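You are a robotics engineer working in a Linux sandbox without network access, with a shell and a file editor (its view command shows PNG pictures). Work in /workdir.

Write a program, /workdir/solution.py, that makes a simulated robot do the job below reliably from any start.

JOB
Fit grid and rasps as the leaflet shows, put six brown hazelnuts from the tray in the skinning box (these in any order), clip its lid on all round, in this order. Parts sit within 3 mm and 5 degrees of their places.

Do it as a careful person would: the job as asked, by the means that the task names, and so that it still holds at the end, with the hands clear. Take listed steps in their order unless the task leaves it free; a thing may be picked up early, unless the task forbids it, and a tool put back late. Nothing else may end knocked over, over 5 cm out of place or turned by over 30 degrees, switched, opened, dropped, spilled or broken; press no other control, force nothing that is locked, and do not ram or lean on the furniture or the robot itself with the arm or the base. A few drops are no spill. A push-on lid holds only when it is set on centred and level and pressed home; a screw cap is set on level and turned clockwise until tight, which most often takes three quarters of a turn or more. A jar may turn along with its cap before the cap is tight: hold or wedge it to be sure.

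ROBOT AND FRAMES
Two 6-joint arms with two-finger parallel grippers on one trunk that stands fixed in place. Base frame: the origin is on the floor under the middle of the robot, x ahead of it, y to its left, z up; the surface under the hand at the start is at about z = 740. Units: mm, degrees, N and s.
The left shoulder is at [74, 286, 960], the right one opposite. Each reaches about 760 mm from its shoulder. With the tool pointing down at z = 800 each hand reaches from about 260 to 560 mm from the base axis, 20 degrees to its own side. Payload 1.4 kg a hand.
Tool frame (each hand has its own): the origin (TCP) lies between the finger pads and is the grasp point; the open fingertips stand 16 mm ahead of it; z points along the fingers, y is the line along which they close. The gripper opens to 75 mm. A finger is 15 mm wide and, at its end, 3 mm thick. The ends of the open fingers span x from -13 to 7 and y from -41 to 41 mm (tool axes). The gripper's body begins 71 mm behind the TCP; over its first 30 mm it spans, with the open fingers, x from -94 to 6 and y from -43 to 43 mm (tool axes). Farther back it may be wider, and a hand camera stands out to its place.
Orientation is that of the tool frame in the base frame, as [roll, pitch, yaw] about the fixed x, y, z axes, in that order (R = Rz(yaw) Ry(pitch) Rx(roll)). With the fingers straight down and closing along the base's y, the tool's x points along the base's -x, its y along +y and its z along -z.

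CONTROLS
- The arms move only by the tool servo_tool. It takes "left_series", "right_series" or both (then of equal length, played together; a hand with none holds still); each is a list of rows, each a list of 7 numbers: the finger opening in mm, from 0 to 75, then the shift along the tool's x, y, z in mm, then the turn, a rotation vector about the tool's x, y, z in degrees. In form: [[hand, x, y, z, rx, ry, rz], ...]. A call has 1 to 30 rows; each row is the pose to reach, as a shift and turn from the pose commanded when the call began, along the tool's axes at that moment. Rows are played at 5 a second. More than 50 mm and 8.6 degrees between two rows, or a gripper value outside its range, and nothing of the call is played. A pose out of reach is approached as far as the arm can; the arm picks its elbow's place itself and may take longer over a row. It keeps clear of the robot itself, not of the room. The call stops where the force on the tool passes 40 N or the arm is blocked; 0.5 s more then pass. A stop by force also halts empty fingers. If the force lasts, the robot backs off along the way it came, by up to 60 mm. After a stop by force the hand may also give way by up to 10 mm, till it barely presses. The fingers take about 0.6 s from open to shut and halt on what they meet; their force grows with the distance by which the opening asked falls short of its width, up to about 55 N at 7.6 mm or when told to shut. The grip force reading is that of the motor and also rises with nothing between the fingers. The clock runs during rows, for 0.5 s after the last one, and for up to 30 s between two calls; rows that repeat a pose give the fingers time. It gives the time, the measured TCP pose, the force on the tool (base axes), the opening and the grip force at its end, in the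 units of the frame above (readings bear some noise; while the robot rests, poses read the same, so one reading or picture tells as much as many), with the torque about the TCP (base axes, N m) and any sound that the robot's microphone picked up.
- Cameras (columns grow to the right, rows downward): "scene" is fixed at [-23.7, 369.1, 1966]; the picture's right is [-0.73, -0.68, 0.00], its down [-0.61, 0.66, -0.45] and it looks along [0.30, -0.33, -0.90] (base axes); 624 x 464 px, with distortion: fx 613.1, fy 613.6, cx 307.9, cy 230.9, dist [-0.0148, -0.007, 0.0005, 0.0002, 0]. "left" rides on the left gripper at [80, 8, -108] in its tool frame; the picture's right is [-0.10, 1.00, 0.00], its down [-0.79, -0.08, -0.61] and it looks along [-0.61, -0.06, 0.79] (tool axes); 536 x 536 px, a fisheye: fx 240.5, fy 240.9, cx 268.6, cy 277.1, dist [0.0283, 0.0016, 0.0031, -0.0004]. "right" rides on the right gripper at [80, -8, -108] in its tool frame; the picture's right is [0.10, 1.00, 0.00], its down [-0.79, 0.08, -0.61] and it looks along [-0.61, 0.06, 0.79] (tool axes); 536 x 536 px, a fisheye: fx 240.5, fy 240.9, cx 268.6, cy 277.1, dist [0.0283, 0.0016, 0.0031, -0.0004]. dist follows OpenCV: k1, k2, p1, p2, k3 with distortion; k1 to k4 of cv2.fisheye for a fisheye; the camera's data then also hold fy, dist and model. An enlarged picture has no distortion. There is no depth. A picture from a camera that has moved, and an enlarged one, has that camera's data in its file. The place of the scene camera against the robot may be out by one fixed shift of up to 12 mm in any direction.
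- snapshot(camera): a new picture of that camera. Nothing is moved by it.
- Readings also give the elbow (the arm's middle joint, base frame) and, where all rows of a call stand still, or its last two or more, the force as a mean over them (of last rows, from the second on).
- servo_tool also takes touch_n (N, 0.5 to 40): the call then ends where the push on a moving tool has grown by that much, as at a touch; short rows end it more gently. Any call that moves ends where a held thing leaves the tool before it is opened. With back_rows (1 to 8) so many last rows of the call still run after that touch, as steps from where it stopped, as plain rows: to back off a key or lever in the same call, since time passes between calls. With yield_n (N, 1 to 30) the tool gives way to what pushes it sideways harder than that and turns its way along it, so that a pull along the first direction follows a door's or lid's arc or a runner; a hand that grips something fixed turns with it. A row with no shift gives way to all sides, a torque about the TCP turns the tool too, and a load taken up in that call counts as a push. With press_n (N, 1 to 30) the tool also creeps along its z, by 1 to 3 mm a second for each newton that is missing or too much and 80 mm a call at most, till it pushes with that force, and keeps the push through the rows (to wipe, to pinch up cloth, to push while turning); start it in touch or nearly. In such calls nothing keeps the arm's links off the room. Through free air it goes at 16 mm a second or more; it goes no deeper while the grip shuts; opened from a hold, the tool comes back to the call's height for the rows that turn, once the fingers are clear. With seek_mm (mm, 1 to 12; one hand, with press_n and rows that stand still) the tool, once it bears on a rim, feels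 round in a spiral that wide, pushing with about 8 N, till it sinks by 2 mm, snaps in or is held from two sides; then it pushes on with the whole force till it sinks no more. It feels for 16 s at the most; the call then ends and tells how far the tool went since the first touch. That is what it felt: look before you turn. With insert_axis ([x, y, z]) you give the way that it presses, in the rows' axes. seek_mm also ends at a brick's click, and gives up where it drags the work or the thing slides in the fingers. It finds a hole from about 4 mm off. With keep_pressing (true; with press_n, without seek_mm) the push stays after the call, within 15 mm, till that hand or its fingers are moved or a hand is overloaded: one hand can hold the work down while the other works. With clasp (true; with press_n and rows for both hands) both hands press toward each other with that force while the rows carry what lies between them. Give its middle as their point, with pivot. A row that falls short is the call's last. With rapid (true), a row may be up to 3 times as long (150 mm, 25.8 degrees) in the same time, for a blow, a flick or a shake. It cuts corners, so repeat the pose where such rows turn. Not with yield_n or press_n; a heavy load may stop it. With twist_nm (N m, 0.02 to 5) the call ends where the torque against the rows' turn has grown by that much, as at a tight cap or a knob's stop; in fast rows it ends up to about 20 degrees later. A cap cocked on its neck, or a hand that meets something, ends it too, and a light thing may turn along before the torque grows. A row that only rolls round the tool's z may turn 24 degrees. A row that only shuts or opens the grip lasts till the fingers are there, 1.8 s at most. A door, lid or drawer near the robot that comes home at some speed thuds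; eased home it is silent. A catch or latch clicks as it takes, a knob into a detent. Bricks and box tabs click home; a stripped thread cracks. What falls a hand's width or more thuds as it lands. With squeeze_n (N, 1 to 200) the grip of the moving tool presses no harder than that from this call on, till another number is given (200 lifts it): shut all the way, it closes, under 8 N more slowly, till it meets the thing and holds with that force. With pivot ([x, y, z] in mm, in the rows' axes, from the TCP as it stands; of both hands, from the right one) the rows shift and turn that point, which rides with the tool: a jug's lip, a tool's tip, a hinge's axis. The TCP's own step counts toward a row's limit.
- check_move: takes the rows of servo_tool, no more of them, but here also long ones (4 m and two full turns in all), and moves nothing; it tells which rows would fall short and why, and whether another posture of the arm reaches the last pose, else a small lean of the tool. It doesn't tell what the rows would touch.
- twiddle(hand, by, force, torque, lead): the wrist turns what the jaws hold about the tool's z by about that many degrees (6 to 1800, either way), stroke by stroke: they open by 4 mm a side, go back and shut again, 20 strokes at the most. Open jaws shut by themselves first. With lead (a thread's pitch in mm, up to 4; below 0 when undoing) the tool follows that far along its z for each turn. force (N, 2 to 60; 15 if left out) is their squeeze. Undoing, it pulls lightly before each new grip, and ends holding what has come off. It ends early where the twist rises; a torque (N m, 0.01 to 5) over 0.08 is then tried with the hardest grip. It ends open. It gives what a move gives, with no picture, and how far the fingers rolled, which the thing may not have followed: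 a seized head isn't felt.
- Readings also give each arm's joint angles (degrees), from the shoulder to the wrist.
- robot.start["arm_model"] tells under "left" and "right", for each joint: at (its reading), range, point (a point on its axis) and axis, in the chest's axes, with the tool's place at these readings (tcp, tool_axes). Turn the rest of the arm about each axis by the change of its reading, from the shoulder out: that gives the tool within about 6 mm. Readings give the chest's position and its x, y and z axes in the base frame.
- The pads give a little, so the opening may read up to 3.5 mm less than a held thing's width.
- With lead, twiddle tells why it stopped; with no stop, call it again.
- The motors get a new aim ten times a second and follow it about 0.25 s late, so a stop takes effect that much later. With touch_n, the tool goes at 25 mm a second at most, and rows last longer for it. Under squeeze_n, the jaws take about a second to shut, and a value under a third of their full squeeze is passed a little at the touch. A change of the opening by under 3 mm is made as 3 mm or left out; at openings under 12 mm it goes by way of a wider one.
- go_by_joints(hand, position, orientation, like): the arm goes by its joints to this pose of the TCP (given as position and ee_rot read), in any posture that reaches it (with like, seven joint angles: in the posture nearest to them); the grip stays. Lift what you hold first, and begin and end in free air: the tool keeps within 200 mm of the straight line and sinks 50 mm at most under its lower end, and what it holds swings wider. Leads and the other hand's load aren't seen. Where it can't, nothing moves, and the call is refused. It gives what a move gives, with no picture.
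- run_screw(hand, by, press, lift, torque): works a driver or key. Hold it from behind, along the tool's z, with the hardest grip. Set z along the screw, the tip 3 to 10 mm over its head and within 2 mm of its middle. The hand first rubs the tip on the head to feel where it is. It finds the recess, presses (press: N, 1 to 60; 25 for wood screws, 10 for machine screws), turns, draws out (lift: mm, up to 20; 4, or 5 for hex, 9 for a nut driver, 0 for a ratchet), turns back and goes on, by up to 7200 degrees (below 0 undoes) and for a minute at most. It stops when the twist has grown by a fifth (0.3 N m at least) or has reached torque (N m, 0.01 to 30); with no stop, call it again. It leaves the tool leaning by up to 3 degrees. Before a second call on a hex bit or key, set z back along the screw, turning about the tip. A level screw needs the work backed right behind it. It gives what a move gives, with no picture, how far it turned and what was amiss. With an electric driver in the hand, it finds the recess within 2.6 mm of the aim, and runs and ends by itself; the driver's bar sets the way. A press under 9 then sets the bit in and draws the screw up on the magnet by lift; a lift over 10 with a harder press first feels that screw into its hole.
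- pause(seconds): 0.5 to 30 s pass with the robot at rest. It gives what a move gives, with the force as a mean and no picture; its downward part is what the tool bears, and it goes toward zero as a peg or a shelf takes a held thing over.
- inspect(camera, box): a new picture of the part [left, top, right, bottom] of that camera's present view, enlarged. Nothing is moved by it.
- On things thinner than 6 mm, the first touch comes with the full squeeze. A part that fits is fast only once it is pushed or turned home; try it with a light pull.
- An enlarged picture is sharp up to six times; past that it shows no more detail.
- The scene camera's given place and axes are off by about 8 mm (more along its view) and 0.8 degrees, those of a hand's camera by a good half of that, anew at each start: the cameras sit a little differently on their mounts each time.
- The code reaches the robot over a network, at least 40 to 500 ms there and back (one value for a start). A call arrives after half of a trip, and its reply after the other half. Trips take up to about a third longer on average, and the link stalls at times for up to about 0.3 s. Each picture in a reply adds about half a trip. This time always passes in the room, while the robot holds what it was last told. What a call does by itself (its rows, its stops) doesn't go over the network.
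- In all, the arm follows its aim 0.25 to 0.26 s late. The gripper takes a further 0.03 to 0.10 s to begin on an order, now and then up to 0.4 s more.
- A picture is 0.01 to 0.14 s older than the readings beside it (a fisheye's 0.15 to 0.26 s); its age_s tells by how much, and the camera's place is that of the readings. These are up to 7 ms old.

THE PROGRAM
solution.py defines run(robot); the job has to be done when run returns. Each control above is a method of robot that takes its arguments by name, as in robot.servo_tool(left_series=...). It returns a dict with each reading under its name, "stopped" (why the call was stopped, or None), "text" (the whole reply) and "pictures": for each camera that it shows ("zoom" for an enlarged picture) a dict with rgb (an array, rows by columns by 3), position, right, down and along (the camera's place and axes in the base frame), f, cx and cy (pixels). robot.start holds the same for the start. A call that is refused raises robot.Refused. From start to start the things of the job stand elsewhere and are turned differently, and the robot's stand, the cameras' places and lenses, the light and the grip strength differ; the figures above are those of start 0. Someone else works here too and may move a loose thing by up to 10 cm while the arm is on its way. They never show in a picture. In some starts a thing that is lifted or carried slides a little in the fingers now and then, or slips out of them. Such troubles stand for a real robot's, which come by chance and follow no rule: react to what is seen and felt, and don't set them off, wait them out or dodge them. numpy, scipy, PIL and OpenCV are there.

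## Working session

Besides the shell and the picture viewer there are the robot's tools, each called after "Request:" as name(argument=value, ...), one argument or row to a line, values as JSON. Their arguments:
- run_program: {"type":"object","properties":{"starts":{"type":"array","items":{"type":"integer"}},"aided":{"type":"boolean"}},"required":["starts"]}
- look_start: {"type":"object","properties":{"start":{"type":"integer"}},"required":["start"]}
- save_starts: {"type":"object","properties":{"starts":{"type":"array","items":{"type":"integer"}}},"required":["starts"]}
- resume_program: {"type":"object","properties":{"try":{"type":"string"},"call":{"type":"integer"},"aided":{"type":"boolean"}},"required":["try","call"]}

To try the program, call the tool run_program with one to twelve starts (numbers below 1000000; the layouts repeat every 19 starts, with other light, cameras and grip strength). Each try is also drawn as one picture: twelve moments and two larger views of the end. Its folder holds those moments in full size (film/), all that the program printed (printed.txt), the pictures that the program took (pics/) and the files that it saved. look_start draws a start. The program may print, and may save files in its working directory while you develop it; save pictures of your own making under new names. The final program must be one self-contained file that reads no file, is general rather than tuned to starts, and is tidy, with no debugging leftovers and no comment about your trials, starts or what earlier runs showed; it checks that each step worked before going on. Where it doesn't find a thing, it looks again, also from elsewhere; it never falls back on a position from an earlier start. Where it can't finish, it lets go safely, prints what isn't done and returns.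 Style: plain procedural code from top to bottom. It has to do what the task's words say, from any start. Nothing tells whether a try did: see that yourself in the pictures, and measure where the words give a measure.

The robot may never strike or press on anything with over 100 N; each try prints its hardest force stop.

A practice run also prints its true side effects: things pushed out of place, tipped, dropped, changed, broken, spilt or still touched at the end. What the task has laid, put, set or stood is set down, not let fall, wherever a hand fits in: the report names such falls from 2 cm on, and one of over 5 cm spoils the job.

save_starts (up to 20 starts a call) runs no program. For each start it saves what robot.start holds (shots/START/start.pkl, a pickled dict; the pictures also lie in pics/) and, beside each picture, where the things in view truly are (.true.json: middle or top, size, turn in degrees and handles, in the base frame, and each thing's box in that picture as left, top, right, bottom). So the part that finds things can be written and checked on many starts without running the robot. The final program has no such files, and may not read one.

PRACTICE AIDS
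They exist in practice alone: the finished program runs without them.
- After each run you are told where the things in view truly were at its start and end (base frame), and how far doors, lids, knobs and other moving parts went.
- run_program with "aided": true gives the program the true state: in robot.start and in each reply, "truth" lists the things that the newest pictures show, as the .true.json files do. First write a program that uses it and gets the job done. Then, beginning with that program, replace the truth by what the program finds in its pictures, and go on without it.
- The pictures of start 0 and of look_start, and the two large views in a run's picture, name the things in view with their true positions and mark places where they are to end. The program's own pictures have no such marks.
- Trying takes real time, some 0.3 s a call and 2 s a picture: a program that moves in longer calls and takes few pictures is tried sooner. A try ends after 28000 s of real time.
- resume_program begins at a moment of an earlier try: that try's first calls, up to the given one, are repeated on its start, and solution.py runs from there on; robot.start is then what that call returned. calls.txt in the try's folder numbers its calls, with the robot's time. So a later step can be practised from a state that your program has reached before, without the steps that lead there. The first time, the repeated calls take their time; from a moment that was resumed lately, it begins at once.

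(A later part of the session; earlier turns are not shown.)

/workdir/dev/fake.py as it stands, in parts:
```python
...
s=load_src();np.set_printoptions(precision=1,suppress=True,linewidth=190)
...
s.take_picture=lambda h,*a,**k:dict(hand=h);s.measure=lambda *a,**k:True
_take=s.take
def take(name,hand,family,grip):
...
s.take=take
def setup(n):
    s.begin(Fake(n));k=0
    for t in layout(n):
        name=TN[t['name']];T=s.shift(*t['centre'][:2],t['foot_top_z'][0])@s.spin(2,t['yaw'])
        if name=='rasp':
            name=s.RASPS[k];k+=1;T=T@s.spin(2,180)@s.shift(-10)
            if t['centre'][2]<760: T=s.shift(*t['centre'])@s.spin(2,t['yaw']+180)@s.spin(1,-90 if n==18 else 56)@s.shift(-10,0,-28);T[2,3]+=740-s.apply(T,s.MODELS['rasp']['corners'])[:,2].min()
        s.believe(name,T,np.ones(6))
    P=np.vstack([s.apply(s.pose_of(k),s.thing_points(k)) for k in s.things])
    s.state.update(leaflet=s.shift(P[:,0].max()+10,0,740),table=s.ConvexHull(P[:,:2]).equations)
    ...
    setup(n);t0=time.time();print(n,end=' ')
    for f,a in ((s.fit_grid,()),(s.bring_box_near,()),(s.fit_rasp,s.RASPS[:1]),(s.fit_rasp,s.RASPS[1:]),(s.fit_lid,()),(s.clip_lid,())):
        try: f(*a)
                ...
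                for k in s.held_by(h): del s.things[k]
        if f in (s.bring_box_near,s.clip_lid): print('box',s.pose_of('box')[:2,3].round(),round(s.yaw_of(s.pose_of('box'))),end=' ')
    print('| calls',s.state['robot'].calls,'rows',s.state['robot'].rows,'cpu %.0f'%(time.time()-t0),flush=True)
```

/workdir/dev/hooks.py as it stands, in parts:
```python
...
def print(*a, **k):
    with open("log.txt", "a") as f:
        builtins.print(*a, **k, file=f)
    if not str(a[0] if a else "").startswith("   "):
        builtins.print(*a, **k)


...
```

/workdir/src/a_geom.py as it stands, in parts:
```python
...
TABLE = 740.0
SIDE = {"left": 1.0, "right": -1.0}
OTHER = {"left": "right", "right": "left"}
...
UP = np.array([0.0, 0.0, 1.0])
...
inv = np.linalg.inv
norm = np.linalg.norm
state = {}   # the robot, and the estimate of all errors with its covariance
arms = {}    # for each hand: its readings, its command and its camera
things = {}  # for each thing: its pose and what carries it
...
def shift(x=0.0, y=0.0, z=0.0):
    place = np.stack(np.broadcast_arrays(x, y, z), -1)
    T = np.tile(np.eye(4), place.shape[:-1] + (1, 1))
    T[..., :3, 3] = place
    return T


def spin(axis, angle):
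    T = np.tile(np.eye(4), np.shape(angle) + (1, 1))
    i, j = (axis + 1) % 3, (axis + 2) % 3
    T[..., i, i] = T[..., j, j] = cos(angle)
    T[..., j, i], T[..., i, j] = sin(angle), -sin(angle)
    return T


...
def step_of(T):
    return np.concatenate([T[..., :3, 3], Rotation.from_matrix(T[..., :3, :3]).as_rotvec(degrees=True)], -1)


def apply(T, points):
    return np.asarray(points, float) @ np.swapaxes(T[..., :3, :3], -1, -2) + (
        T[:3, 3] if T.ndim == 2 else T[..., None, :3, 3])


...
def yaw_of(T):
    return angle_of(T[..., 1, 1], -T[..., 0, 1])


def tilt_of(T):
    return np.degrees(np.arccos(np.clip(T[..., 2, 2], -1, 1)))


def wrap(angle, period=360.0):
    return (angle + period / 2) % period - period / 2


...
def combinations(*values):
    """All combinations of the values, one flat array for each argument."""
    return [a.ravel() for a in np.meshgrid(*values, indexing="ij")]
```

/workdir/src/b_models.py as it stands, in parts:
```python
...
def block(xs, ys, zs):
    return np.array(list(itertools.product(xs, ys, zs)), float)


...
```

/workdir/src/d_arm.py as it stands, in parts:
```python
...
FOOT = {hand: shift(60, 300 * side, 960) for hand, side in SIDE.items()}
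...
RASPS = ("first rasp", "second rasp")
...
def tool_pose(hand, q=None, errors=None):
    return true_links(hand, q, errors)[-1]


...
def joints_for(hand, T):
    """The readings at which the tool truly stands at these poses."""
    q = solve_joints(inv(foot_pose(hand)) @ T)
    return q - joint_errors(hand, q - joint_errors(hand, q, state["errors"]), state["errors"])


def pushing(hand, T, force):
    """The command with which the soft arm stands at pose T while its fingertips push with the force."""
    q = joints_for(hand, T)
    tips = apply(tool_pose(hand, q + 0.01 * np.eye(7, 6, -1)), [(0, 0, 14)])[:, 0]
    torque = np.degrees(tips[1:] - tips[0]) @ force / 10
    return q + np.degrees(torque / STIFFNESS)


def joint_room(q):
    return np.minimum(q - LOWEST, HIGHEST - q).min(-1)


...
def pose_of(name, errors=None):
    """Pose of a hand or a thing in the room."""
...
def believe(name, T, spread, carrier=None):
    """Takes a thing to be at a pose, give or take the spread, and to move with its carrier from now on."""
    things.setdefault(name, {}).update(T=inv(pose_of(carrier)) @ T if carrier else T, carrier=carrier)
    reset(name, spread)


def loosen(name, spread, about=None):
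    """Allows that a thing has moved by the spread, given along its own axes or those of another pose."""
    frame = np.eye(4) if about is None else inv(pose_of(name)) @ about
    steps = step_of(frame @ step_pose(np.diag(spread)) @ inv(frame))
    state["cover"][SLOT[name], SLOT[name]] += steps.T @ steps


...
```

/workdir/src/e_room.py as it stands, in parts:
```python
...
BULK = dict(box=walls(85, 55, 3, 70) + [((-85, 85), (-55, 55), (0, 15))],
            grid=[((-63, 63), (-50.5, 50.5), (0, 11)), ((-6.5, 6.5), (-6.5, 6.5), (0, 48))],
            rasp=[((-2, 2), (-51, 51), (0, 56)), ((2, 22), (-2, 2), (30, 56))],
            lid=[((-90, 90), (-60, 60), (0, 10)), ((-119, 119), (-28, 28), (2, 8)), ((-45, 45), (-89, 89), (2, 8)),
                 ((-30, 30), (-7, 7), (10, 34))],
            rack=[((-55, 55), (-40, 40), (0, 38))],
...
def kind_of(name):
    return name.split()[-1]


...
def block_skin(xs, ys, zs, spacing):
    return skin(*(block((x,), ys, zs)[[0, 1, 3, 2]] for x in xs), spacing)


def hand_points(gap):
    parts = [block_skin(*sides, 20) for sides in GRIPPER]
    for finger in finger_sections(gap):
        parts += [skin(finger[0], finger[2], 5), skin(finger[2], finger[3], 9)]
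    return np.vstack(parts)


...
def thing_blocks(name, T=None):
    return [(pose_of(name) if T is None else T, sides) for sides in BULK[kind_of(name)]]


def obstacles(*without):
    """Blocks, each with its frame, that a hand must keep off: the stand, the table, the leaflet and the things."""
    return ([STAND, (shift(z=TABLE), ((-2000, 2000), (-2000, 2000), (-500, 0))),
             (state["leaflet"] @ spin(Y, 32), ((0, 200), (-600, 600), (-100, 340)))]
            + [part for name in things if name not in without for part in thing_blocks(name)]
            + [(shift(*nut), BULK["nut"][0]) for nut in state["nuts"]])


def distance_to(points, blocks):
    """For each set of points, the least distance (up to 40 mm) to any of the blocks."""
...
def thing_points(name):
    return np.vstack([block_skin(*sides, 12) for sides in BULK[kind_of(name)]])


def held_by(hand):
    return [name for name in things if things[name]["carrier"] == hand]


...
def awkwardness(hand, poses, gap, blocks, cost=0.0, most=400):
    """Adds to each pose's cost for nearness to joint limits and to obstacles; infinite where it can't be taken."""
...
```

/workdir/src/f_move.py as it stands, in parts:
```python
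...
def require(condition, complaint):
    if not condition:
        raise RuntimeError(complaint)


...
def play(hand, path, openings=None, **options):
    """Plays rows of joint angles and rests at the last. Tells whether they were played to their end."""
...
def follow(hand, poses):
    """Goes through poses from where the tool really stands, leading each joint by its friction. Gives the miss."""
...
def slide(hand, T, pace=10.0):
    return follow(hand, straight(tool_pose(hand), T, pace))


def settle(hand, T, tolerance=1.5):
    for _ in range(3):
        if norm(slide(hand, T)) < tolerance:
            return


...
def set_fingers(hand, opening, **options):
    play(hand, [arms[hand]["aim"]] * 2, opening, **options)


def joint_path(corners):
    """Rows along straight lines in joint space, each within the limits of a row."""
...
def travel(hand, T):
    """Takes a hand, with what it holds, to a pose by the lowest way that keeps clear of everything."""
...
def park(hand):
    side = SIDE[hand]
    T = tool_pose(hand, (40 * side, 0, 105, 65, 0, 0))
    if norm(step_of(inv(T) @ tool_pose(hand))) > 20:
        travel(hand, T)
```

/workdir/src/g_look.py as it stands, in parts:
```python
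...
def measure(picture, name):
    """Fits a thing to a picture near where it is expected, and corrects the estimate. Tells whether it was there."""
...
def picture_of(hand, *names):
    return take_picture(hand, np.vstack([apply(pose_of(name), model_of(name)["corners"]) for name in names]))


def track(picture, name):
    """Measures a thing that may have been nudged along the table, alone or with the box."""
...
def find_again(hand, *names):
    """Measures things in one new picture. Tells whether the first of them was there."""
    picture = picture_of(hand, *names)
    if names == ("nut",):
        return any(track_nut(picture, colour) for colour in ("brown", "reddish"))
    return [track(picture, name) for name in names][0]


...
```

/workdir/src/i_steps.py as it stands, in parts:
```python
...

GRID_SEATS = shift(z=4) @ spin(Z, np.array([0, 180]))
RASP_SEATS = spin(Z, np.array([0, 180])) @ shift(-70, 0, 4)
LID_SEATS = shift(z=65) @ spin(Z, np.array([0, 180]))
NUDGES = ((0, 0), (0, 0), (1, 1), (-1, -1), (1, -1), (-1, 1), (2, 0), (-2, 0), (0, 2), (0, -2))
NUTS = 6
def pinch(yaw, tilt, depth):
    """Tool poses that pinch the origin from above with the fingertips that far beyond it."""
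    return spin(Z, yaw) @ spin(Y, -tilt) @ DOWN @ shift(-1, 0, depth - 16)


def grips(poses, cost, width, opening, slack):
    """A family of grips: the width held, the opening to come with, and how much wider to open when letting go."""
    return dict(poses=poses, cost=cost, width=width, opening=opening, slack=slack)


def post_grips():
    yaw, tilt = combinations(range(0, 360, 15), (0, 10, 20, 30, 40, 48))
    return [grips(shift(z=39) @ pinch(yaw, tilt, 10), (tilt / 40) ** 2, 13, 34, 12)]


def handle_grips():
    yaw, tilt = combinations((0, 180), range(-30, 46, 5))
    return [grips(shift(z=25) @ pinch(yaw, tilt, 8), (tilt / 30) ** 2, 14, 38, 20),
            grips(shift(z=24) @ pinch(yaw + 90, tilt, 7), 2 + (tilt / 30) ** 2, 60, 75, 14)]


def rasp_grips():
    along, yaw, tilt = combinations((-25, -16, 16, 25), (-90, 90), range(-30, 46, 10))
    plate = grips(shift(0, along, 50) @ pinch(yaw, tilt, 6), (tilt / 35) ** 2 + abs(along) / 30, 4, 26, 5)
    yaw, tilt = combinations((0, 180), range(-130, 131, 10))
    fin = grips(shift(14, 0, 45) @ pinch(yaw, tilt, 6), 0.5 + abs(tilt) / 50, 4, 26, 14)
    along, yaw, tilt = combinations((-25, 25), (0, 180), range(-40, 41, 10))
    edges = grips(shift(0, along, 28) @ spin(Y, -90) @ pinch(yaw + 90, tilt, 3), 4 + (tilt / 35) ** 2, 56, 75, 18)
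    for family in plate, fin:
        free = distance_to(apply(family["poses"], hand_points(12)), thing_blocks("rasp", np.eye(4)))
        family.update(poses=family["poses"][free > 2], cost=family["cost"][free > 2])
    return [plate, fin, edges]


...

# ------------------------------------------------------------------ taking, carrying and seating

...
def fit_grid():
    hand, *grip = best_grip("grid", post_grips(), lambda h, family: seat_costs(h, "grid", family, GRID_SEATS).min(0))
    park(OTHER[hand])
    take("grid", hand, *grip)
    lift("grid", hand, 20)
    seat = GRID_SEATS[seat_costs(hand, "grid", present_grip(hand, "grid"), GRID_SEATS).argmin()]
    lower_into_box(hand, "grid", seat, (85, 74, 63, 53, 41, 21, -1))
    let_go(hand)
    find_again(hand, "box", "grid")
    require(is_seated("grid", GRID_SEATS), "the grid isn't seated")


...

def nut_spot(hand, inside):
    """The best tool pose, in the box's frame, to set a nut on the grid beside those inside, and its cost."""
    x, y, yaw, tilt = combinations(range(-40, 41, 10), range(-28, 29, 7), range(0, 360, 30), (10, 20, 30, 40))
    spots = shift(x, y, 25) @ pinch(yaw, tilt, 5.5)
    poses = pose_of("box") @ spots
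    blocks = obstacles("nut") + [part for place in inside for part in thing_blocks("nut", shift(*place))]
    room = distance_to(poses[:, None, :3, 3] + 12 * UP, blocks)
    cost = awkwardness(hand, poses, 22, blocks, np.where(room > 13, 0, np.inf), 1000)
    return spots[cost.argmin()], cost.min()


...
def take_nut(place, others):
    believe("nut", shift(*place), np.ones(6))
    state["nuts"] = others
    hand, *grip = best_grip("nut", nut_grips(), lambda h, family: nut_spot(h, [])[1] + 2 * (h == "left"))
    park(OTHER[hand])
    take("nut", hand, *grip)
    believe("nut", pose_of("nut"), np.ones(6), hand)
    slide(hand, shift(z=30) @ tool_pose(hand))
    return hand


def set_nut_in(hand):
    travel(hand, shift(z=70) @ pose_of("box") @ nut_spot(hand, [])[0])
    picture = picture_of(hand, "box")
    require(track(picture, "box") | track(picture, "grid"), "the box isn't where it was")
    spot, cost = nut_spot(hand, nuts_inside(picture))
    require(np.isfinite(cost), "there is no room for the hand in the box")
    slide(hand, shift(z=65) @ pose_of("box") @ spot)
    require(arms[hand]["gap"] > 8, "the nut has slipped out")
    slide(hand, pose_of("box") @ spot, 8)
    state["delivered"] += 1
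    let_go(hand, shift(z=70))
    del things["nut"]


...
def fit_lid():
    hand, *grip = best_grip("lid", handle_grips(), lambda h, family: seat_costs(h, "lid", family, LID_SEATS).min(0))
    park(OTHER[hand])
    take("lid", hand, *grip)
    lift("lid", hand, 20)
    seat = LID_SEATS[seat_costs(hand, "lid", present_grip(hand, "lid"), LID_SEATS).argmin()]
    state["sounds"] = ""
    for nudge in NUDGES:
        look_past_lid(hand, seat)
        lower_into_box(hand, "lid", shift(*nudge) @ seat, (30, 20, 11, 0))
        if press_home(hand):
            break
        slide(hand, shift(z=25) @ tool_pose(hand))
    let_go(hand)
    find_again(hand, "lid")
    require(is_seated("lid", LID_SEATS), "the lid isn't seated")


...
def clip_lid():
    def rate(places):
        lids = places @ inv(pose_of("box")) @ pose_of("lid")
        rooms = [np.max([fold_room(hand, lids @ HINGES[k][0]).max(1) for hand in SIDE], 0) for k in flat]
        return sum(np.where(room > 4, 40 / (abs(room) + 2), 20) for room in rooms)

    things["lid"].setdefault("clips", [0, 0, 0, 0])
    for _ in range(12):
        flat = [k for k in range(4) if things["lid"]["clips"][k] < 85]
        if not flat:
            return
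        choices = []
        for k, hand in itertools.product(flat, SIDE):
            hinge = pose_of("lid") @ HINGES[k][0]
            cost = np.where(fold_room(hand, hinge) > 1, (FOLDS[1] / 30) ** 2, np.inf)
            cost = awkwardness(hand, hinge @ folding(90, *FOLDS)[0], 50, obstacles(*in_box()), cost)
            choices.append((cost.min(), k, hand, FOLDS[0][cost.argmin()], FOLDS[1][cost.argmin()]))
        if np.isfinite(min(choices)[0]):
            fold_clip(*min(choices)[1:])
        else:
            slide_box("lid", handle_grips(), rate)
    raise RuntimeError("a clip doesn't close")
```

View /workdir/v/a.png

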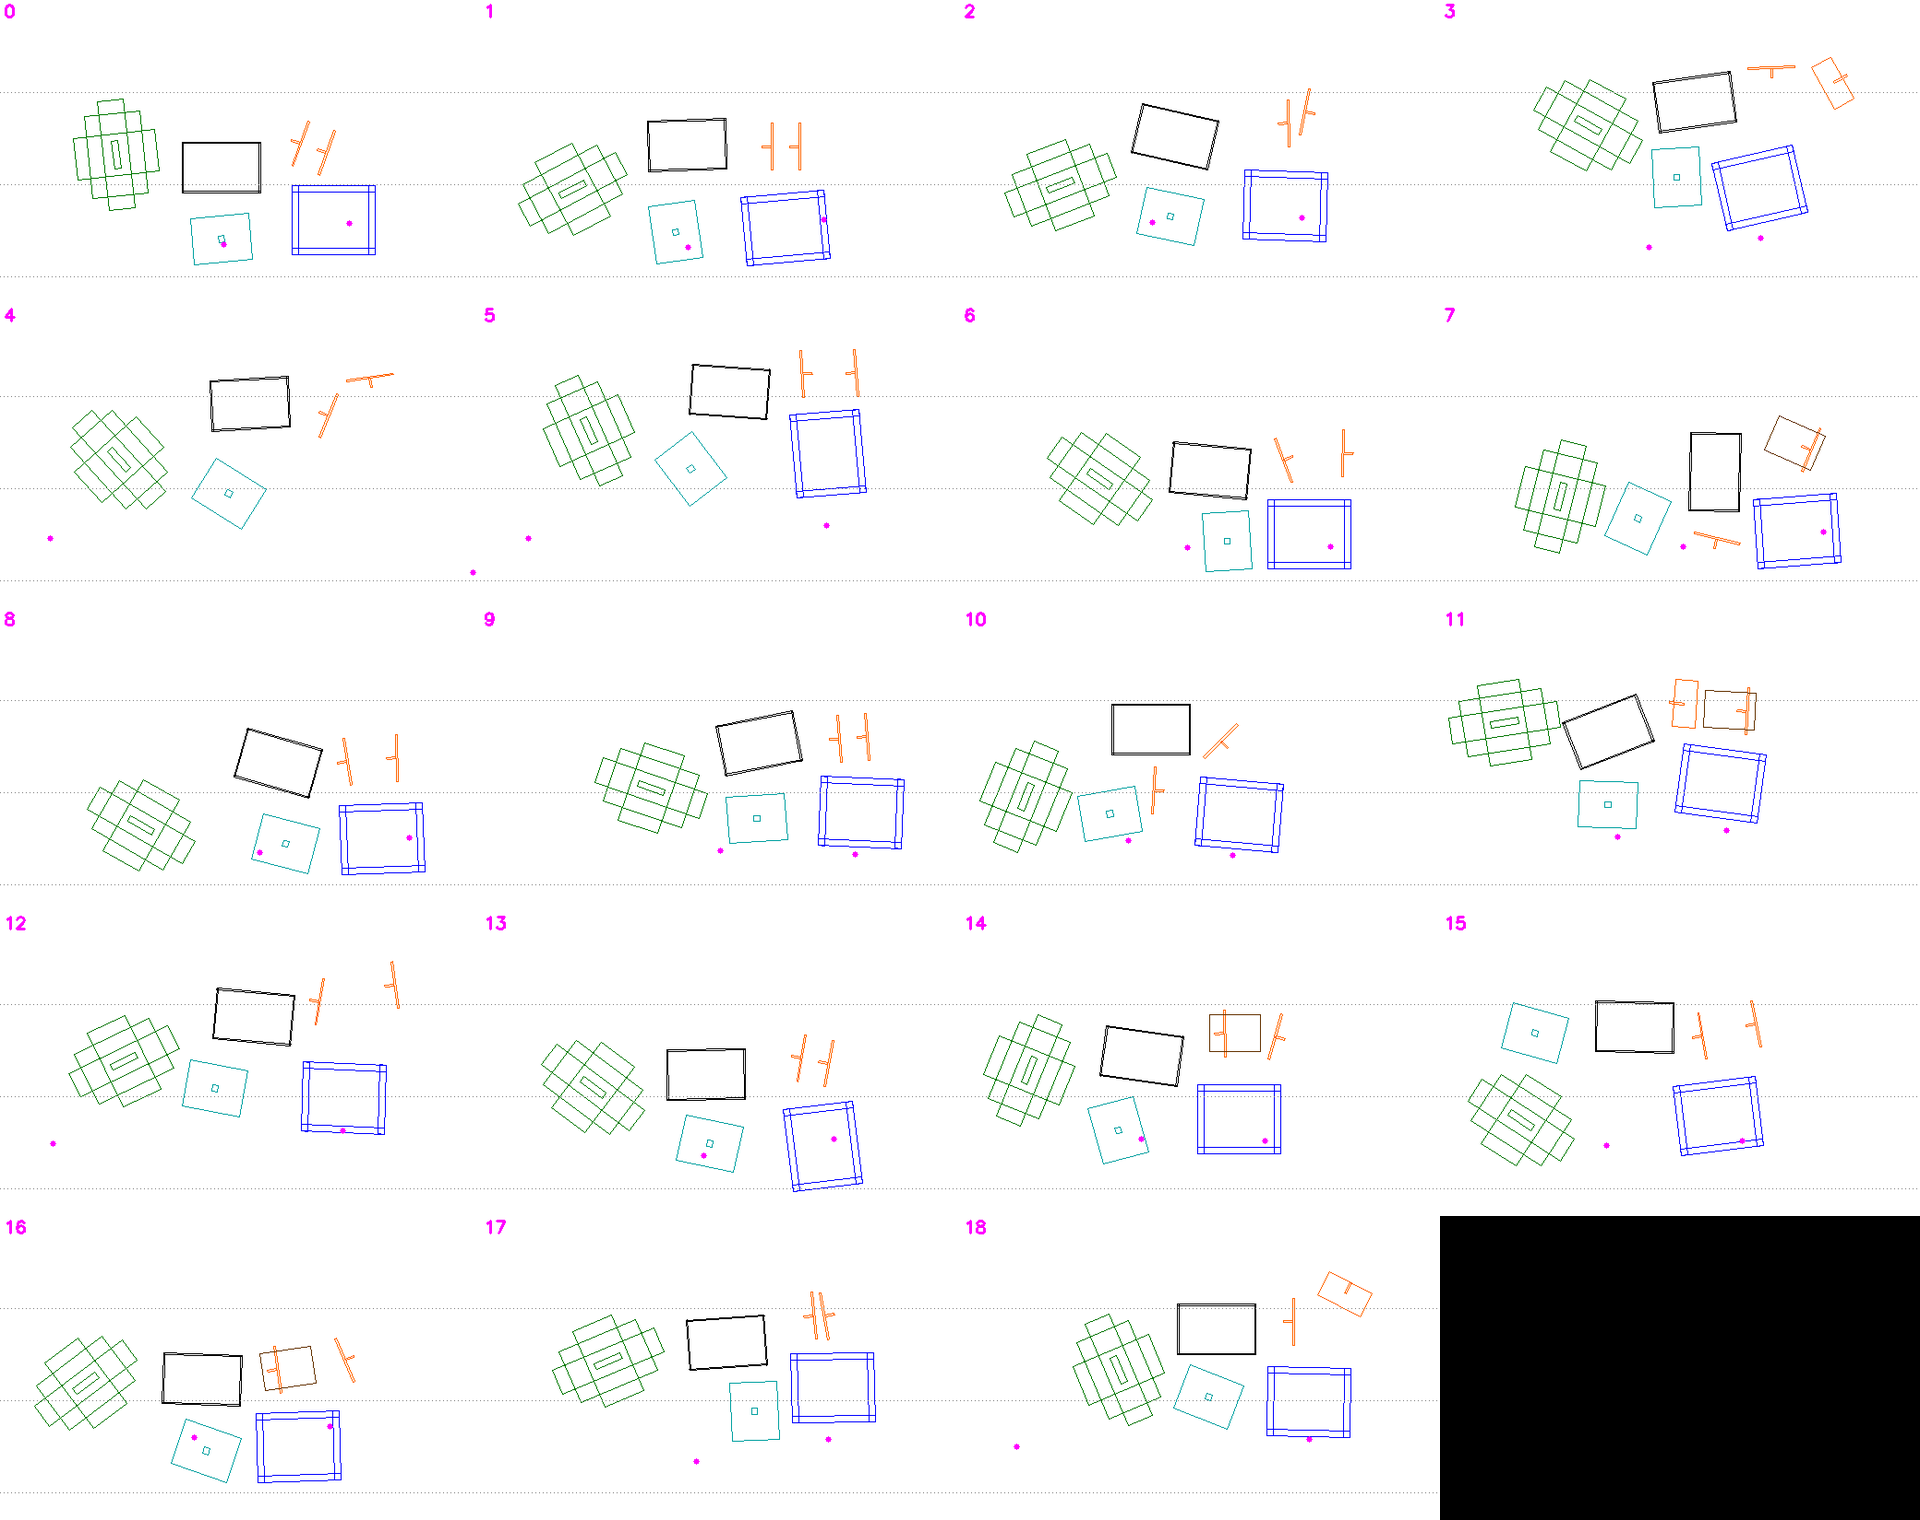

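```bash
cd /workdir; python3 - <<'EOF'
import re
p='src/i_steps.py';t=open(p).read()
a=t.index('def rasp_grips():');b=t.index('# ------------------------------------------------------------------ taking, carrying')
t=t[:a]+'''def wall_grips():
    end, along, yaw, tilt = combinations((0, 180), (-33, 33), (-90, 90), range(0, 51, 10))
    return [grips(spin(Z, end) @ shift(84, along, 65) @ pinch(yaw, tilt, 5), (tilt / 40) ** 2, 2, 18, 16)]


def rasp_grips():
    along, yaw, tilt = combinations((-25, -16, 16, 25), (-90, 90), range(-30, 46, 10))
    plate = grips(shift(0, along, 50) @ pinch(yaw, tilt, 6), (tilt / 35) ** 2 + abs(along) / 30, 4, 26, 5)
    yaw, tilt = combinations((0, 180), range(-130, 131, 10))
    fin = grips(shift(14, 0, 45) @ pinch(yaw, tilt, 6), 0.5 + abs(tilt) / 50, 4, 26, 14)
    along, yaw, tilt, lean = combinations((-25, 25), (-90, 90), range(-40, 41, 10), (-20, -10, 0))
    edges = grips(shift(0, along, 28) @ spin(Y, lean - 90) @ pinch(yaw, tilt, 3), 4 + (tilt / 35) ** 2, 56, 75, 18)
    for family in plate, fin:
        free = distance_to(apply(family["poses"], hand_points(12)), thing_blocks("rasp", np.eye(4)))
        family.update(poses=family["poses"][free > 2], cost=family["cost"][free > 2])
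    return [plate, fin, edges]


def nut_grips():
    yaw, tilt = combinations(range(0, 360, 15), (0, 10, 20, 30, 40))
    return [grips(pinch(yaw, tilt, 5.5), (tilt / 40) ** 2, 16, 30, 5)]


GRIPS = dict(grid=post_grips(), lid=handle_grips(), box=wall_grips(), rasp=rasp_grips(), nut=nut_grips())


def reach_cost(hand, poses):
    """Cost of tool poses for nearness to joint limits, with the way in along the fingers and the way up."""
    room = np.min([joint_room(joints_for(hand, T)) for T in (poses, poses @ shift(z=-50), shift(z=90) @ poses)], 0)
    return np.where(room > 1, 20 / (abs(room) + 4), np.inf)


def grip_cost(hand, family, T, blocks, cost=0.0, opening=None):
    """Cost of each grip on a thing at pose T."""
    poses = T @ family["poses"]
    return awkwardness(hand, poses, opening or family["opening"], blocks, cost + reach_cost(hand, poses) / 4)


def free_seats(name):
    rivals = [other for other in held_by("box") if other != name and kind_of(other) == kind_of(name)]
    return np.array([seat for seat in SEATS[kind_of(name)] if not any(is_seated(other, seat) for other in rivals)])


def seat_costs(hand, name, family):
    return np.array([grip_cost(hand, family, pose_of("box") @ seat, obstacles(name), 0.0, family["width"])
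                     for seat in free_seats(name)])


def suits_box(name, family):
    """Cost of each grip, infinite where the hand has no room in the box while it seats the part."""
    hands = apply(pose_of("box") @ free_seats(name)[0] @ family["poses"], hand_points(family["width"]))
    free = distance_to(hands, [part for other in in_box() if other != name for part in thing_blocks(other)])
    return np.where(free > 1.5, family["cost"] + 12 / np.maximum(free, 1.5), np.inf)


def best_grip(name, later):
    """The hand, family and grip that suit a thing best where it lies, counting the cost of what comes later."""
    choices = []
    for hand, family in itertools.product(SIDE, GRIPS[kind_of(name)]):
        cost = grip_cost(hand, family, pose_of(name), obstacles(name), family["cost"] + later(hand, family))
        choices.append((cost.min(), hand, family, family["poses"][cost.argmin()]))
    cost, *choice = min(choices, key=lambda choice: choice[0])
    return choice if np.isfinite(cost) else None


'''+t[b:]
t=t.replace('''GRID_SEATS = shift(z=4) @ spin(Z, np.array([0, 180]))
RASP_SEATS = spin(Z, np.array([0, 180])) @ shift(-70, 0, 4)
LID_SEATS = shift(z=65) @ spin(Z, np.array([0, 180]))
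''','''EITHER_WAY = spin(Z, np.array([0, 180]))
SEATS = dict(grid=EITHER_WAY @ shift(z=4), rasp=EITHER_WAY @ shift(-70, 0, 4), lid=EITHER_WAY @ shift(z=65))
''')
a=t.index('# ------------------------------------------------------------------ taking, carrying');b=t.index('def nut_spot(')
t=t[:a]+'''# ------------------------------------------------------------------ taking, carrying and setting down

def take(name, later):
    """Closes in on a thing, looking twice on the way, and shuts the fingers on it. Gives the hand."""
    choice = best_grip(name, later)
    require(choice, f"no hand can get at the {name}")
    hand, family, grip = choice
    park(OTHER[hand])
    arms[hand]["opening"] = family["opening"]
    travel(hand, pose_of(name) @ grip @ shift(z=-50))
    require(find_again(hand, name), f"the {name} isn't where it was")
    slide(hand, pose_of(name) @ grip @ shift(z=-24))
    require(find_again(hand, name), f"the {name} isn't where it was")
    settle(hand, pose_of(name) @ grip)
    set_fingers(hand, 0, squeeze_n=20 if name == "nut" else 200)
    arms[hand].update(width=arms[hand]["gap"], slack=family["slack"])
    require(abs(arms[hand]["gap"] + 0.7 - family["width"]) < 2.6 + family["width"] / 20, f"the {name} was missed")
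    return hand


def lift(name, hand):
    things[name]["rest"] = pose_of(name)
    believe(name, pose_of(name), np.full(6, 0.3), hand)
    loosen(name, (1, 1, 1, 2, 2, 2), tool_pose(hand))
    slide(hand, shift(z=45 if name in RASPS else 20) @ tool_pose(hand))
    watch(hand, name)


def watch(hand, name, *others):
    """Measures how a thing sits in the fingers, and other things in the same picture."""
    require(arms[hand]["gap"] > arms[hand]["width"] / 2, f"the {name} has slipped out")
    picture = picture_of(hand, name, *others)
    for spread in (0.3, 3.0, 7.0):
        loosen(name, spread * np.array([1, 0.3, 1, 0.5, 2, 0.5]), tool_pose(hand) @ shift(z=8))
        if measure(picture, name):
            return all([track(picture, other) for other in others])
    raise RuntimeError(f"the {name} isn't seen in the fingers")


def carrying(hand, name, T):
    """The tool pose that brings a held thing to pose T."""
    return T @ inv(pose_of(name)) @ tool_pose(hand)


def present_grip(hand, name):
    return grips(carrying(hand, name, np.eye(4))[None], 0.0, arms[hand]["gap"], arms[hand]["gap"], 0)


def let_go(hand, onto=None, way=None):
    slide(hand, tool_pose(hand))
    set_fingers(hand, min(75.0, arms[hand]["gap"] + arms[hand]["slack"]))
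    for name in held_by(hand):
        believe(name, pose_of(name), np.ones(6), onto)
    slide(hand, tool_pose(hand) @ shift(z=-50) if way is None else way @ tool_pose(hand))


def on_table(points):
    return (points[..., :2] @ state["table"][:, :2].T + state["table"][:, 2]).max((-1, -2)) < 0


def free_places(name):
    """Poses on free parts of the table in which a held thing would rest as it did before."""
    x, y, yaw = combinations(range(240, 700, 30), range(-450, 451, 30), range(0, 360, 20))
    corners = np.vstack([block(*sides) for sides in BULK[kind_of(name)]])
    resting = apply(things[name]["rest"], corners)
    places = (shift(x, y, TABLE) @ spin(Z, yaw) @ shift(*-resting.mean(0)[:2], -resting[:, 2].min())
              @ things[name]["rest"])
    places = places[on_table(apply(places, 0.8 * corners))]
    return places[distance_to(apply(places, thing_points(name)[::3]), obstacles(name)[2:]) > 8]


def put_down(hand, name):
    """Sets a held part on the table, if possible so that a hand can take it from there to its seat."""
    held, blocks, places = present_grip(hand, name), obstacles(name), free_places(name)
    places = places[np.isfinite(reach_cost(hand, places @ held["poses"]))]
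    require(len(places), f"there is no place to put the {name} down")
    costs = awkwardness(hand, places @ held["poses"], min(75, held["width"] + 20), blocks, most=1500)
    again = np.full(len(places), 50.0)
    for taker, family in itertools.product(SIDE, GRIPS[kind_of(name)]):
        later = suits_box(name, family) + np.minimum(seat_costs(taker, name, family).min(0), 10)
        poses = (places[:, None] @ family["poses"][np.isfinite(later)]).reshape(-1, 4, 4)
        if len(poses):
            cost = (costs[:, None] + later[np.isfinite(later)]).ravel() + reach_cost(taker, poses)
            cost = awkwardness(taker, poses, family["opening"], blocks, cost, 1500)
            again = np.minimum(again, cost.reshape(len(places), -1).min(1))
    require(np.isfinite(costs).any(), f"there is no place to put the {name} down")
    place = places[np.argmin(again + costs)]
    park(OTHER[hand])
    travel(hand, carrying(hand, name, shift(z=30) @ place))
    for height in range(15, -12, -6):
        if slide(hand, carrying(hand, name, shift(z=height) @ place), 3)[2] > 3:
            break
    arms[hand]["slack"] = 20
    let_go(hand)


# ------------------------------------------------------------------ sliding the box within reach

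def in_box():
    return ["box"] + held_by("box")


def upright(T, height=TABLE):
    return shift(*T[:2, 3], height) @ spin(Z, yaw_of(T))


def box_places():
    """Poses to which the box can slide in a straight move, without touching a thing or leaving the table."""
    start = pose_of("box")
    x, y, yaw = combinations(range(-200, 41, 20), range(-120, 121, 20), range(-120, 121, 15))
    foot = block_skin((-88, 88), (-58, 58), (8, 9), 20)
    places = shift(x, y) @ start @ spin(Z, yaw)
    keep = on_table(apply(places, block((-65, 65), (-35, 35), (0,)))) | ((x == 0) & (y == 0))
    blocks = obstacles(*in_box())[2:]
    least = distance_to(apply(start, foot), blocks)
    for part in np.linspace(1, 0.125, 8):
        way = shift(part * x[keep], part * y[keep]) @ start @ spin(Z, part * yaw[keep])
        keep[keep] = distance_to(apply(way, foot), blocks) > min(14, least - 1)
    return places[keep], np.c_[x, y, yaw][keep]


def slide_box(rate):
    """Slides the box, held by its topmost part, to the place that rates best."""
    def later(hand, family):
        return grip_cost(hand, family, places[k] @ inv(pose_of("box")) @ pose_of(handle),
                         obstacles(*in_box()) + (thing_blocks("box", places[k]) if handle == "grid" else []))

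    handle = next(name for name in ("lid", "grid", "box") if name in in_box())
    places, moves = box_places()
    for k in np.argsort(rate(places) + norm(moves / (150, 150, 90), axis=1) + 2.5 * moves.any(1))[:25]:
        if not moves[k].any():
            return
        if best_grip(handle, later):
            hand = take(handle, later)
            x, y, yaw = np.linspace(0, moves[k], 2 + int(norm(moves[k] / (8, 8, 4))))[1:].T
            follow(hand, shift(x, y, -1) @ carrying(hand, "box", pose_of("box") @ spin(Z, yaw)))
            believe("box", upright(places[k]), (5, 5, 0.1, 0.1, 0.1, 3))
            let_go(hand)
            require(find_again(hand, handle, "box"), "the box isn't where it was slid")
            return


def bring_box_for(name):
    """Slides the box to where both hands reach it well, and one of them can bring a part straight to its seat."""
    def rate(places):
        best = np.full(len(places), 30.0)
        for hand, family in itertools.product(SIDE, GRIPS[kind_of(name)]):
            cost = grip_cost(hand, family, pose_of(name), obstacles(name), suits_box(name, family))
            for k, seat in itertools.product(np.flatnonzero(np.isfinite(cost)), free_seats(name)):
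                if cost[k] < best.max():
                    hope = cost[k] < best
                    best[hope] = np.minimum(best[hope], cost[k] + reach_cost(hand, places[hope] @ seat @ family["poses"][k]))
        far = sum(np.maximum(norm((places - FOOT[hand])[:, :2, 3], axis=1) - 470, 0) ** 2 for hand in SIDE)
        return best + (name != "grid") * (far / 50 ** 2 + (wrap(yaw_of(places) - 90, 180) / 50) ** 2)

    slide_box(rate)


# ------------------------------------------------------------------ the grid and the rasps

def fetch(name):
    """Takes a part so that it can be seated, laying it down anew where need be. Gives the hand and the seat."""
    for _ in range(3):
        if things[name]["carrier"] not in SIDE:
            bring_box_for(name)
            lift(name, take(name, lambda hand, family: np.minimum(seat_costs(hand, name, family).min(0), 20)))
        hand = things[name]["carrier"]
        costs = seat_costs(hand, name, present_grip(hand, name))
        if np.isfinite(costs).any():
            return hand, free_seats(name)[costs.argmin()]
        put_down(hand, name)
    raise RuntimeError(f"no grip brings the {name} to its seat")


def lower_into_box(hand, name, seat, heights):
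    """Lowers a held part onto its seat, lining it up anew at each height; where it catches, it tries beside."""
    def goal(height):
        return carrying(hand, name, pose_of("box") @ shift(*nudges[0], height) @ seat)

    nudges = list(NUDGES)
    park(OTHER[hand])
    travel(hand, goal(heights[0]))
    k = 0
    while k + 1 < len(heights):
        require(watch(hand, name, "box") or k or name == "lid", "the box isn't where it was")
        if slide(hand, goal(heights[k + 1]), 3)[2] < 4 or k + 2 == len(heights):
            k += 1
        else:
            nudges.pop(0)
            require(nudges, f"the {name} doesn't go in")
            k = max(k - 1, 0)
            slide(hand, goal(heights[k]))


def work_down(hand, name, force):
    """Presses a held part down lightly while rocking it, so that it can't stay wedged above its seat."""
    pivot = shift(*tool_pose(hand)[:3, 3]) @ spin(Z, yaw_of(pose_of(name)))
    leans = 2.5 * np.array([(0, 0), (1, 0), (1, 0), (-1, 0), (-1, 0), (0, 1), (0, 1), (0, -1), (0, -1), (0, 0)])
    poses = pivot @ spin(X, leans[:, 0]) @ spin(Y, leans[:, 1]) @ inv(pivot) @ tool_pose(hand)
    play(hand, joint_path([arms[hand]["aim"]] + [pushing(hand, T, -force * UP) for T in poses]))


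def is_seated(name, seats=None):
    seats = SEATS[kind_of(name)] if seats is None else seats
    steps = step_of(inv(pose_of("box") @ seats @ shift(z=25)) @ pose_of(name) @ shift(z=25))
    return np.any((norm(steps[..., :3], axis=-1) < 3) & (norm(steps[..., 3:], axis=-1) < 4.5))


def fit_part(name):
    hand, seat = fetch(name)
    lower_into_box(hand, name, seat, (85, 74, 63, 53, 41, 21, 0) if name == "grid" else (89, 79, 70, 60, 48, 24, 0))
    work_down(hand, name, 6)
    let_go(hand, "box")
    find_again(hand, "box", name)
    require(is_seated(name), f"the {name} isn't seated")


# ------------------------------------------------------------------ the nuts

'''+t[b:]
t=t.replace('''    hand, *grip = best_grip("nut", nut_grips(), lambda h, family: nut_spot(h, [])[1] + 2 * (h == "left"))
    park(OTHER[hand])
    take("nut", hand, *grip)
''','''    hand = take("nut", lambda h, family: nut_spot(h, [])[1] + 2 * (h == "left"))
''').replace('let_go(hand, shift(z=70))','let_go(hand, "box", shift(z=70))')
t=t.replace('''    hand, *grip = best_grip("lid", handle_grips(), lambda h, family: seat_costs(h, "lid", family, LID_SEATS).min(0))
    park(OTHER[hand])
    take("lid", hand, *grip)
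    lift("lid", hand, 20)
    seat = LID_SEATS[seat_costs(hand, "lid", present_grip(hand, "lid"), LID_SEATS).argmin()]
''','''    hand, seat = fetch("lid")
''').replace('''    let_go(hand)
    find_again(hand, "lid")
    require(is_seated("lid", LID_SEATS)''','''    let_go(hand, "box")
    find_again(hand, "lid")
    require(is_seated("lid")''').replace('slide_box("lid", handle_grips(), rate)','slide_box(rate)')
open(p,'w').write(t)

p='dev/fake.py';t=open(p).read()
a=t.index('_take=s.take');b=t.index('def setup')
t=t[:a]+'''_bg,_take,_pd=s.best_grip,s.take,s.put_down
def take(name,later):
    c=_bg(name,later)
    if c:
        hand,family,grip=c
        s.state['robot'].width=family['width']-.5;G=s.pose_of(name)@grip
        print(f"{name[:4]}:{hand[0]}w{family['width']}s{family['slack']}t{s.tilt_of(G@s.DOWN):.0f}",end=' ')
    return _take(name,later)
s.take=take
def put_down(h,n):
    _pd(h,n);print('DOWN',s.pose_of(n)[:2,3].round(),end=' ')
s.put_down=put_down
_sb=s.slide_box
def slide_box(r):
    B=s.pose_of('box');_sb(r)
    if abs(B-s.pose_of('box')).max()>.1:print('->',s.pose_of('box')[:2,3].round(),round(s.yaw_of(s.pose_of('box'))),end=' ')
s.slide_box=slide_box
'''+t[b:]
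t=t.replace("((s.fit_grid,()),(s.bring_box_near,()),(s.fit_rasp,s.RASPS[:1]),(s.fit_rasp,s.RASPS[1:]),","((s.fit_part,('grid',)),(s.fit_part,s.RASPS[:1]),(s.fit_part,s.RASPS[1:]),")
t=t.replace("        if f in (s.bring_box_near,s.clip_lid): print('box',s.pose_of('box')[:2,3].round(),round(s.yaw_of(s.pose_of('box'))),end=' ')\n","")
open(p,'w').write(t)
EOF
cd dev; export OMP_NUM_THREADS=1 OPENBLAS_NUM_THREADS=1; (timeout 560 python3 fake.py 0 1 2 3 4 5 6 7 8 > /tmp/f1 2>&1 & timeout 560 python3 fake.py 18 17 11 10 9 12 13 14 15 16 > /tmp/f2 2>&1; wait); cat /tmp/f1 /tmp/f2
```

```text
0 grid:lw13s12t10 ** fit_part the grid isn't seated [] firs:rw4s14t10 ** fit_part the first rasp isn't seated [] seco:rw4s5t10 ** fit_part the second rasp isn't seated [] lid:lw14s20t15 ** fit_lid the lid isn't seated [] lid:rw14s20t25 -> [437.  41.] -120 | calls 107 rows 833 cpu 4
1 grid:lw13s12t10 ** fit_part the grid isn't seated [] firs:lw4s14t40 ** fit_part the first rasp isn't seated [] seco:rw4s5t20 ** fit_part the second rasp isn't seated [] lid:lw14s20t15 lid:lw14s20t15 -> [425.  91.] -133 | calls 105 rows 858 cpu 9
2 grid:lw13s12t20 ** fit_part the grid isn't seated [] firs:rw4s14t20 ** fit_part the first rasp isn't seated [] seco:rw4s14t40 ** fit_part the second rasp isn't seated [] lid:lw14s20t20 lid:rw14s20t35 -> [483.  54.] 32 | calls 115 rows 924 cpu 9
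3 grid:rw13s12t30 ** fit_part the grid isn't seated [] firs:rw4s14t40 DOWN [423.  96.] firs:lw4s5t30 ** fit_part the first rasp isn't seated [] ** fit_part no hand can get at the second rasp ['fetch', 'take', 'take'] lid:lw14s20t5 DOWN [508. 151.] lid:lw14s20t5 DOWN [508. 151.] lid:lw14s20t4 DOWN [509. 150.] ** fit_lid no grip brings the lid to its seat [] ** clip_lid a clip doesn't close [] | calls 99 rows 570 cpu 29
4 grid:rw13s12t30 ** fit_part the grid isn't seated [] firs:rw4s5t30 ** fit_part the first rasp isn't seated [] seco:rw4s14t40 DOWN [392. 126.] seco:lw4s5t30 ** fit_part the second rasp isn't seated [] lid:lw60s14t45 ** fit_lid the lid isn't seated [] lid:rw60s14t40 -> [503. -22.] -27 | calls 113 rows 906 cpu 16
5 grid:rw13s12t40 ** fit_part the grid isn't seated [] firs:rw4s5t30 DOWN [385.  93.] firs:lw4s5t30 ** fit_part the first rasp isn't seated [] seco:rw4s5t30 ** fit_part the second rasp isn't seated [] lid:lw14s20t10 DOWN [480. 149.] lid:rw60s14t45 lid:rw60s14t45 -> [529.  -1.] -34 | calls 141 rows 1163 cpu 25
6 grid:lw13s12t20 ** fit_part the grid isn't seated [] firs:rw4s14t0 ** fit_part the first rasp isn't seated [] seco:rw4s5t20 ** fit_part the second rasp isn't seated [] lid:lw14s20t20 lid:rw14s20t20 -> [418. -22.] -125 | calls 106 rows 856 cpu 7
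7 grid:rw13s12t20 ** fit_part the grid isn't seated [] firs:rw4s14t10 ** fit_part the first rasp isn't seated [] seco:rw4s5t10 ** fit_part the second rasp isn't seated [] lid:lw14s20t25 ** fit_lid the lid isn't seated [] lid:rw14s20t15 -> [435. -56.] -31 | calls 99 rows 844 cpu 13
8 grid:rw13s12t10 ** fit_part the grid isn't seated [] firs:rw4s14t20 ** fit_part the first rasp isn't seated [] seco:rw4s14t0 ** fit_part the second rasp isn't seated [] lid:rw14s20t30 ** clip_lid a clip doesn't close [] | calls 80 rows 612 cpu 11
18 grid:rw13s12t30 ** fit_part the grid isn't seated [] firs:rw4s5t20 ** fit_part the first rasp isn't seated [] seco:rw4s14t40 DOWN [379. -95.] ** fit_part no hand can get at the second rasp ['fetch', 'take', 'take'] lid:lw60s14t40 ** fit_lid the lid isn't seated [] lid:rw60s14t30 -> [534. -16.] -30 | calls 105 rows 860 cpu 8
17 grid:rw13s12t30 ** fit_part the grid isn't seated [] firs:rw4s5t30 ** fit_part the first rasp isn't seated [] seco:rw4s5t30 ** fit_part the second rasp isn't seated [] lid:lw14s20t40 lid:lw14s20t40 -> [505. -15.] -41 | calls 99 rows 793 cpu 9
11 grid:lw13s12t20 ** fit_part the grid isn't seated [] ** fit_part no hand can get at the first rasp ['fetch', 'take', 'take'] seco:rw4s5t20 DOWN [387.  85.] seco:lw4s14t0 ** fit_part the second rasp isn't seated [] lid:lw14s20t15 lid:lw14s20t20 -> [531. 155.] -39 | calls 103 rows 842 cpu 15
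10 grid:lw13s12t20 ** fit_part the grid isn't seated [] firs:lw4s5t30 ** fit_part the first rasp isn't seated [] seco:lw4s14t10 ** fit_part the second rasp isn't seated [] lid:lw14s20t15 lid:lw14s20t30 -> [477.  86.] -45 | calls 97 rows 796 cpu 7
9 grid:rw13s12t20 ** fit_part the grid isn't seated [] firs:rw4s14t0 ** fit_part the first rasp isn't seated [] seco:rw4s14t10 ** fit_part the second rasp isn't seated [] lid:rw14s20t30 lid:lw14s20t40 -> [466. -65.] -49 | calls 100 rows 754 cpu 12
12 grid:rw13s12t30 ** fit_part the grid isn't seated [] firs:rw4s5t30 ** fit_part the first rasp isn't seated [] seco:rw4s5t30 ** fit_part the second rasp isn't seated [] lid:lw60s14t40 ** fit_lid the lid isn't seated [] lid:lw60s14t45 -> [552. -30.] 25 | calls 100 rows 832 cpu 11
13 grid:lw13s12t20 ** fit_part the grid isn't seated [] firs:rw4s14t10 ** fit_part the first rasp isn't seated [] seco:rw4s5t10 ** fit_part the second rasp isn't seated [] lid:lw14s20t15 lid:rw14s20t25 -> [427.  30.] -119 | calls 103 rows 822 cpu 6
14 grid:lw13s12t10 ** fit_part the grid isn't seated [] firs:rw4s5t30 ** fit_part the first rasp isn't seated [] seco:rw4s14t50 ** fit_part the second rasp isn't seated [] lid:lw14s20t15 lid:lw14s20t0 -> [447. 126.] -143 | calls 104 rows 879 cpu 12
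15 grid:lw13s12t20 ** fit_part the grid isn't seated [] firs:lw4s14t40 ** fit_part the first rasp isn't seated [] seco:rw4s5t30 ** fit_part the second rasp isn't seated [] lid:lw14s20t25 ** fit_lid the lid isn't seated [] lid:lw14s20t40 -> [490.  78.] -46 | calls 103 rows 844 cpu 10
16 grid:lw13s12t10 ** fit_part the grid isn't seated [] firs:rw4s14t20 ** fit_part the first rasp isn't seated [] seco:rw4s14t20 ** fit_part the second rasp isn't seated [] lid:lw14s20t10 lid:lw14s20t10 -> [425.  82.] -122 | calls 108 rows 872 cpu 5
```

```bash
cd /workdir/dev; sed -i 's/^s.take=take$/s.take=take;s.pushing=lambda h,T,f:s.joints_for(h,T)/' fake.py; export OMP_NUM_THREADS=1 OPENBLAS_NUM_THREADS=1; (timeout 560 python3 fake.py 0 1 2 3 4 5 6 7 8 > /tmp/f1 2>&1 & timeout 560 python3 fake.py 18 17 11 10 9 12 13 14 15 16 > /tmp/f2 2>&1; wait); cat /tmp/f1 /tmp/f2
```

```text
0 grid:lw13s12t10 firs:rw4s14t10 grid:rw13s12t20 -> [397.  21.] -60 seco:rw4s14t0 lid:lw14s20t15 ** fit_lid the lid isn't seated [] | calls 111 rows 878 cpu 7
1 grid:lw13s12t10 grid:lw13s12t20 -> [385.  51.] -103 firs:rw4s14t10 grid:lw13s12t10 -> [305.  91.] -43 seco:rw4s14t0 lid:lw14s20t5 | calls 116 rows 928 cpu 6
2 grid:lw13s12t20 ** fit_part the grid isn't seated [] grid:lw13s12t20 -> [423.  14.] 77 firs:rw4s14t10 seco:rw4s14t40 lid:lw14s20t10 | calls 107 rows 817 cpu 6
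3 grid:rw13s12t30 ** fit_part the grid isn't seated [] grid:rw13s12t29 -> [518. -32.] -82 firs:rw4s14t40 ** fit_part the first rasp isn't seated [] ** fit_part no hand can get at the second rasp ['fetch', 'take', 'take'] lid:lw14s20t35 ** fit_lid the lid isn't seated [] lid:lw14s20t40 -> [518. -12.] -37 | calls 102 rows 811 cpu 6
4 grid:rw13s12t30 ** fit_part the grid isn't seated [] grid:rw13s12t29 -> [423.  -2.] -102 firs:rw4s14t20 ** fit_part the first rasp isn't seated [] seco:rw4s14t40 lid:lw14s20t15 | calls 104 rows 808 cpu 5
5 grid:rw13s12t40 grid:rw13s12t40 -> [429.  -1.] -79 firs:rw4s5t30 seco:rw4s5t30 lid:lw14s20t15 | calls 100 rows 843 cpu 5
6 grid:lw13s12t20 ** fit_part the grid isn't seated [] firs:rw4s14t0 grid:rw13s12t20 -> [418. -22.] -65 seco:rw4s14t0 lid:lw14s20t15 | calls 109 rows 891 cpu 6
7 grid:rw13s12t20 grid:rw13s12t20 -> [415.   4.] -61 firs:rw4s14t10 seco:rw4s14t0 lid:lw14s20t15 ** fit_lid the lid isn't seated [] | calls 109 rows 876 cpu 7
8 grid:rw13s12t10 firs:rw4s14t20 grid:rw13s12t20 -> [403. -43.] 119 seco:rw4s14t0 lid:lw14s20t15 | calls 104 rows 796 cpu 6
18 grid:rw13s12t30 ** fit_part the grid isn't seated [] grid:rw13s12t29 -> [394. -36.] -90 firs:rw4s5t10 ** fit_part the first rasp isn't seated [] seco:rw4s14t40 DOWN [ 542. -336.] seco:rw4s14t0 DOWN [ 551. -265.] seco:rw4s14t0 DOWN [ 551. -266.] ** fit_part no grip brings the second rasp to its seat [] lid:lw14s20t15 | calls 136 rows 953 cpu 10
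17 grid:rw13s12t30 grid:rw13s12t30 -> [425.   5.] -86 firs:rw4s5t30 seco:rw4s5t20 lid:lw14s20t15 lid:lw14s20t20 -> [405.   5.] -71 | calls 109 rows 879 cpu 7
11 grid:lw13s12t20 ** fit_part the grid isn't seated [] grid:lw13s12t20 -> [371. 115.] -84 firs:lw4s5t57 grid:lw13s12t20 -> [411. 155.] 156 seco:rw4s5t30 ** fit_part the second rasp isn't seated [] grid:lw13s12t10 -> [371. 115.] 81 lid:lw14s20t5 ** fit_lid the lid isn't seated [] | calls 125 rows 985 cpu 7
10 grid:lw13s12t20 firs:lw4s5t30 seco:lw4s14t10 grid:lw13s12t20 -> [337. 126.] -90 lid:lw14s20t5 ** fit_lid the lid isn't seated [] | calls 106 rows 854 cpu 6
9 grid:rw13s12t20 ** fit_part the grid isn't seated [] grid:rw13s12t20 -> [346. -65.] -94 firs:rw4s14t0 ** fit_part the first rasp isn't seated [] seco:rw4s14t40 ** fit_part the second rasp isn't seated [] lid:lw14s20t10 | calls 105 rows 785 cpu 6
12 grid:rw13s12t30 grid:rw13s12t30 -> [432. -10.] 85 firs:rw4s5t30 grid:rw13s12t10 -> [432. -10.] -35 seco:rw4s5t30 lid:lw14s20t15 | calls 112 rows 876 cpu 6
13 grid:lw13s12t20 ** fit_part the grid isn't seated [] firs:rw4s14t10 grid:rw13s12t20 -> [407. -30.] -59 seco:rw4s14t0 lid:lw14s20t15 | calls 102 rows 794 cpu 6
14 grid:lw13s12t10 grid:lw13s12t20 -> [307. 126.] -83 firs:rw4s5t20 seco:rw4s14t40 lid:lw14s20t5 ** fit_lid the lid isn't seated [] | calls 104 rows 821 cpu 5
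15 grid:lw13s12t20 grid:lw13s12t20 -> [350. 138.] -136 firs:lw4s14t40 seco:rw4s5t10 lid:lw14s20t0 | calls 107 rows 887 cpu 5
16 grid:lw13s12t10 firs:rw4s14t20 grid:lw13s12t10 -> [405.  62.] -62 seco:rw4s14t10 lid:lw14s20t10 | calls 115 rows 940 cpu 6
```

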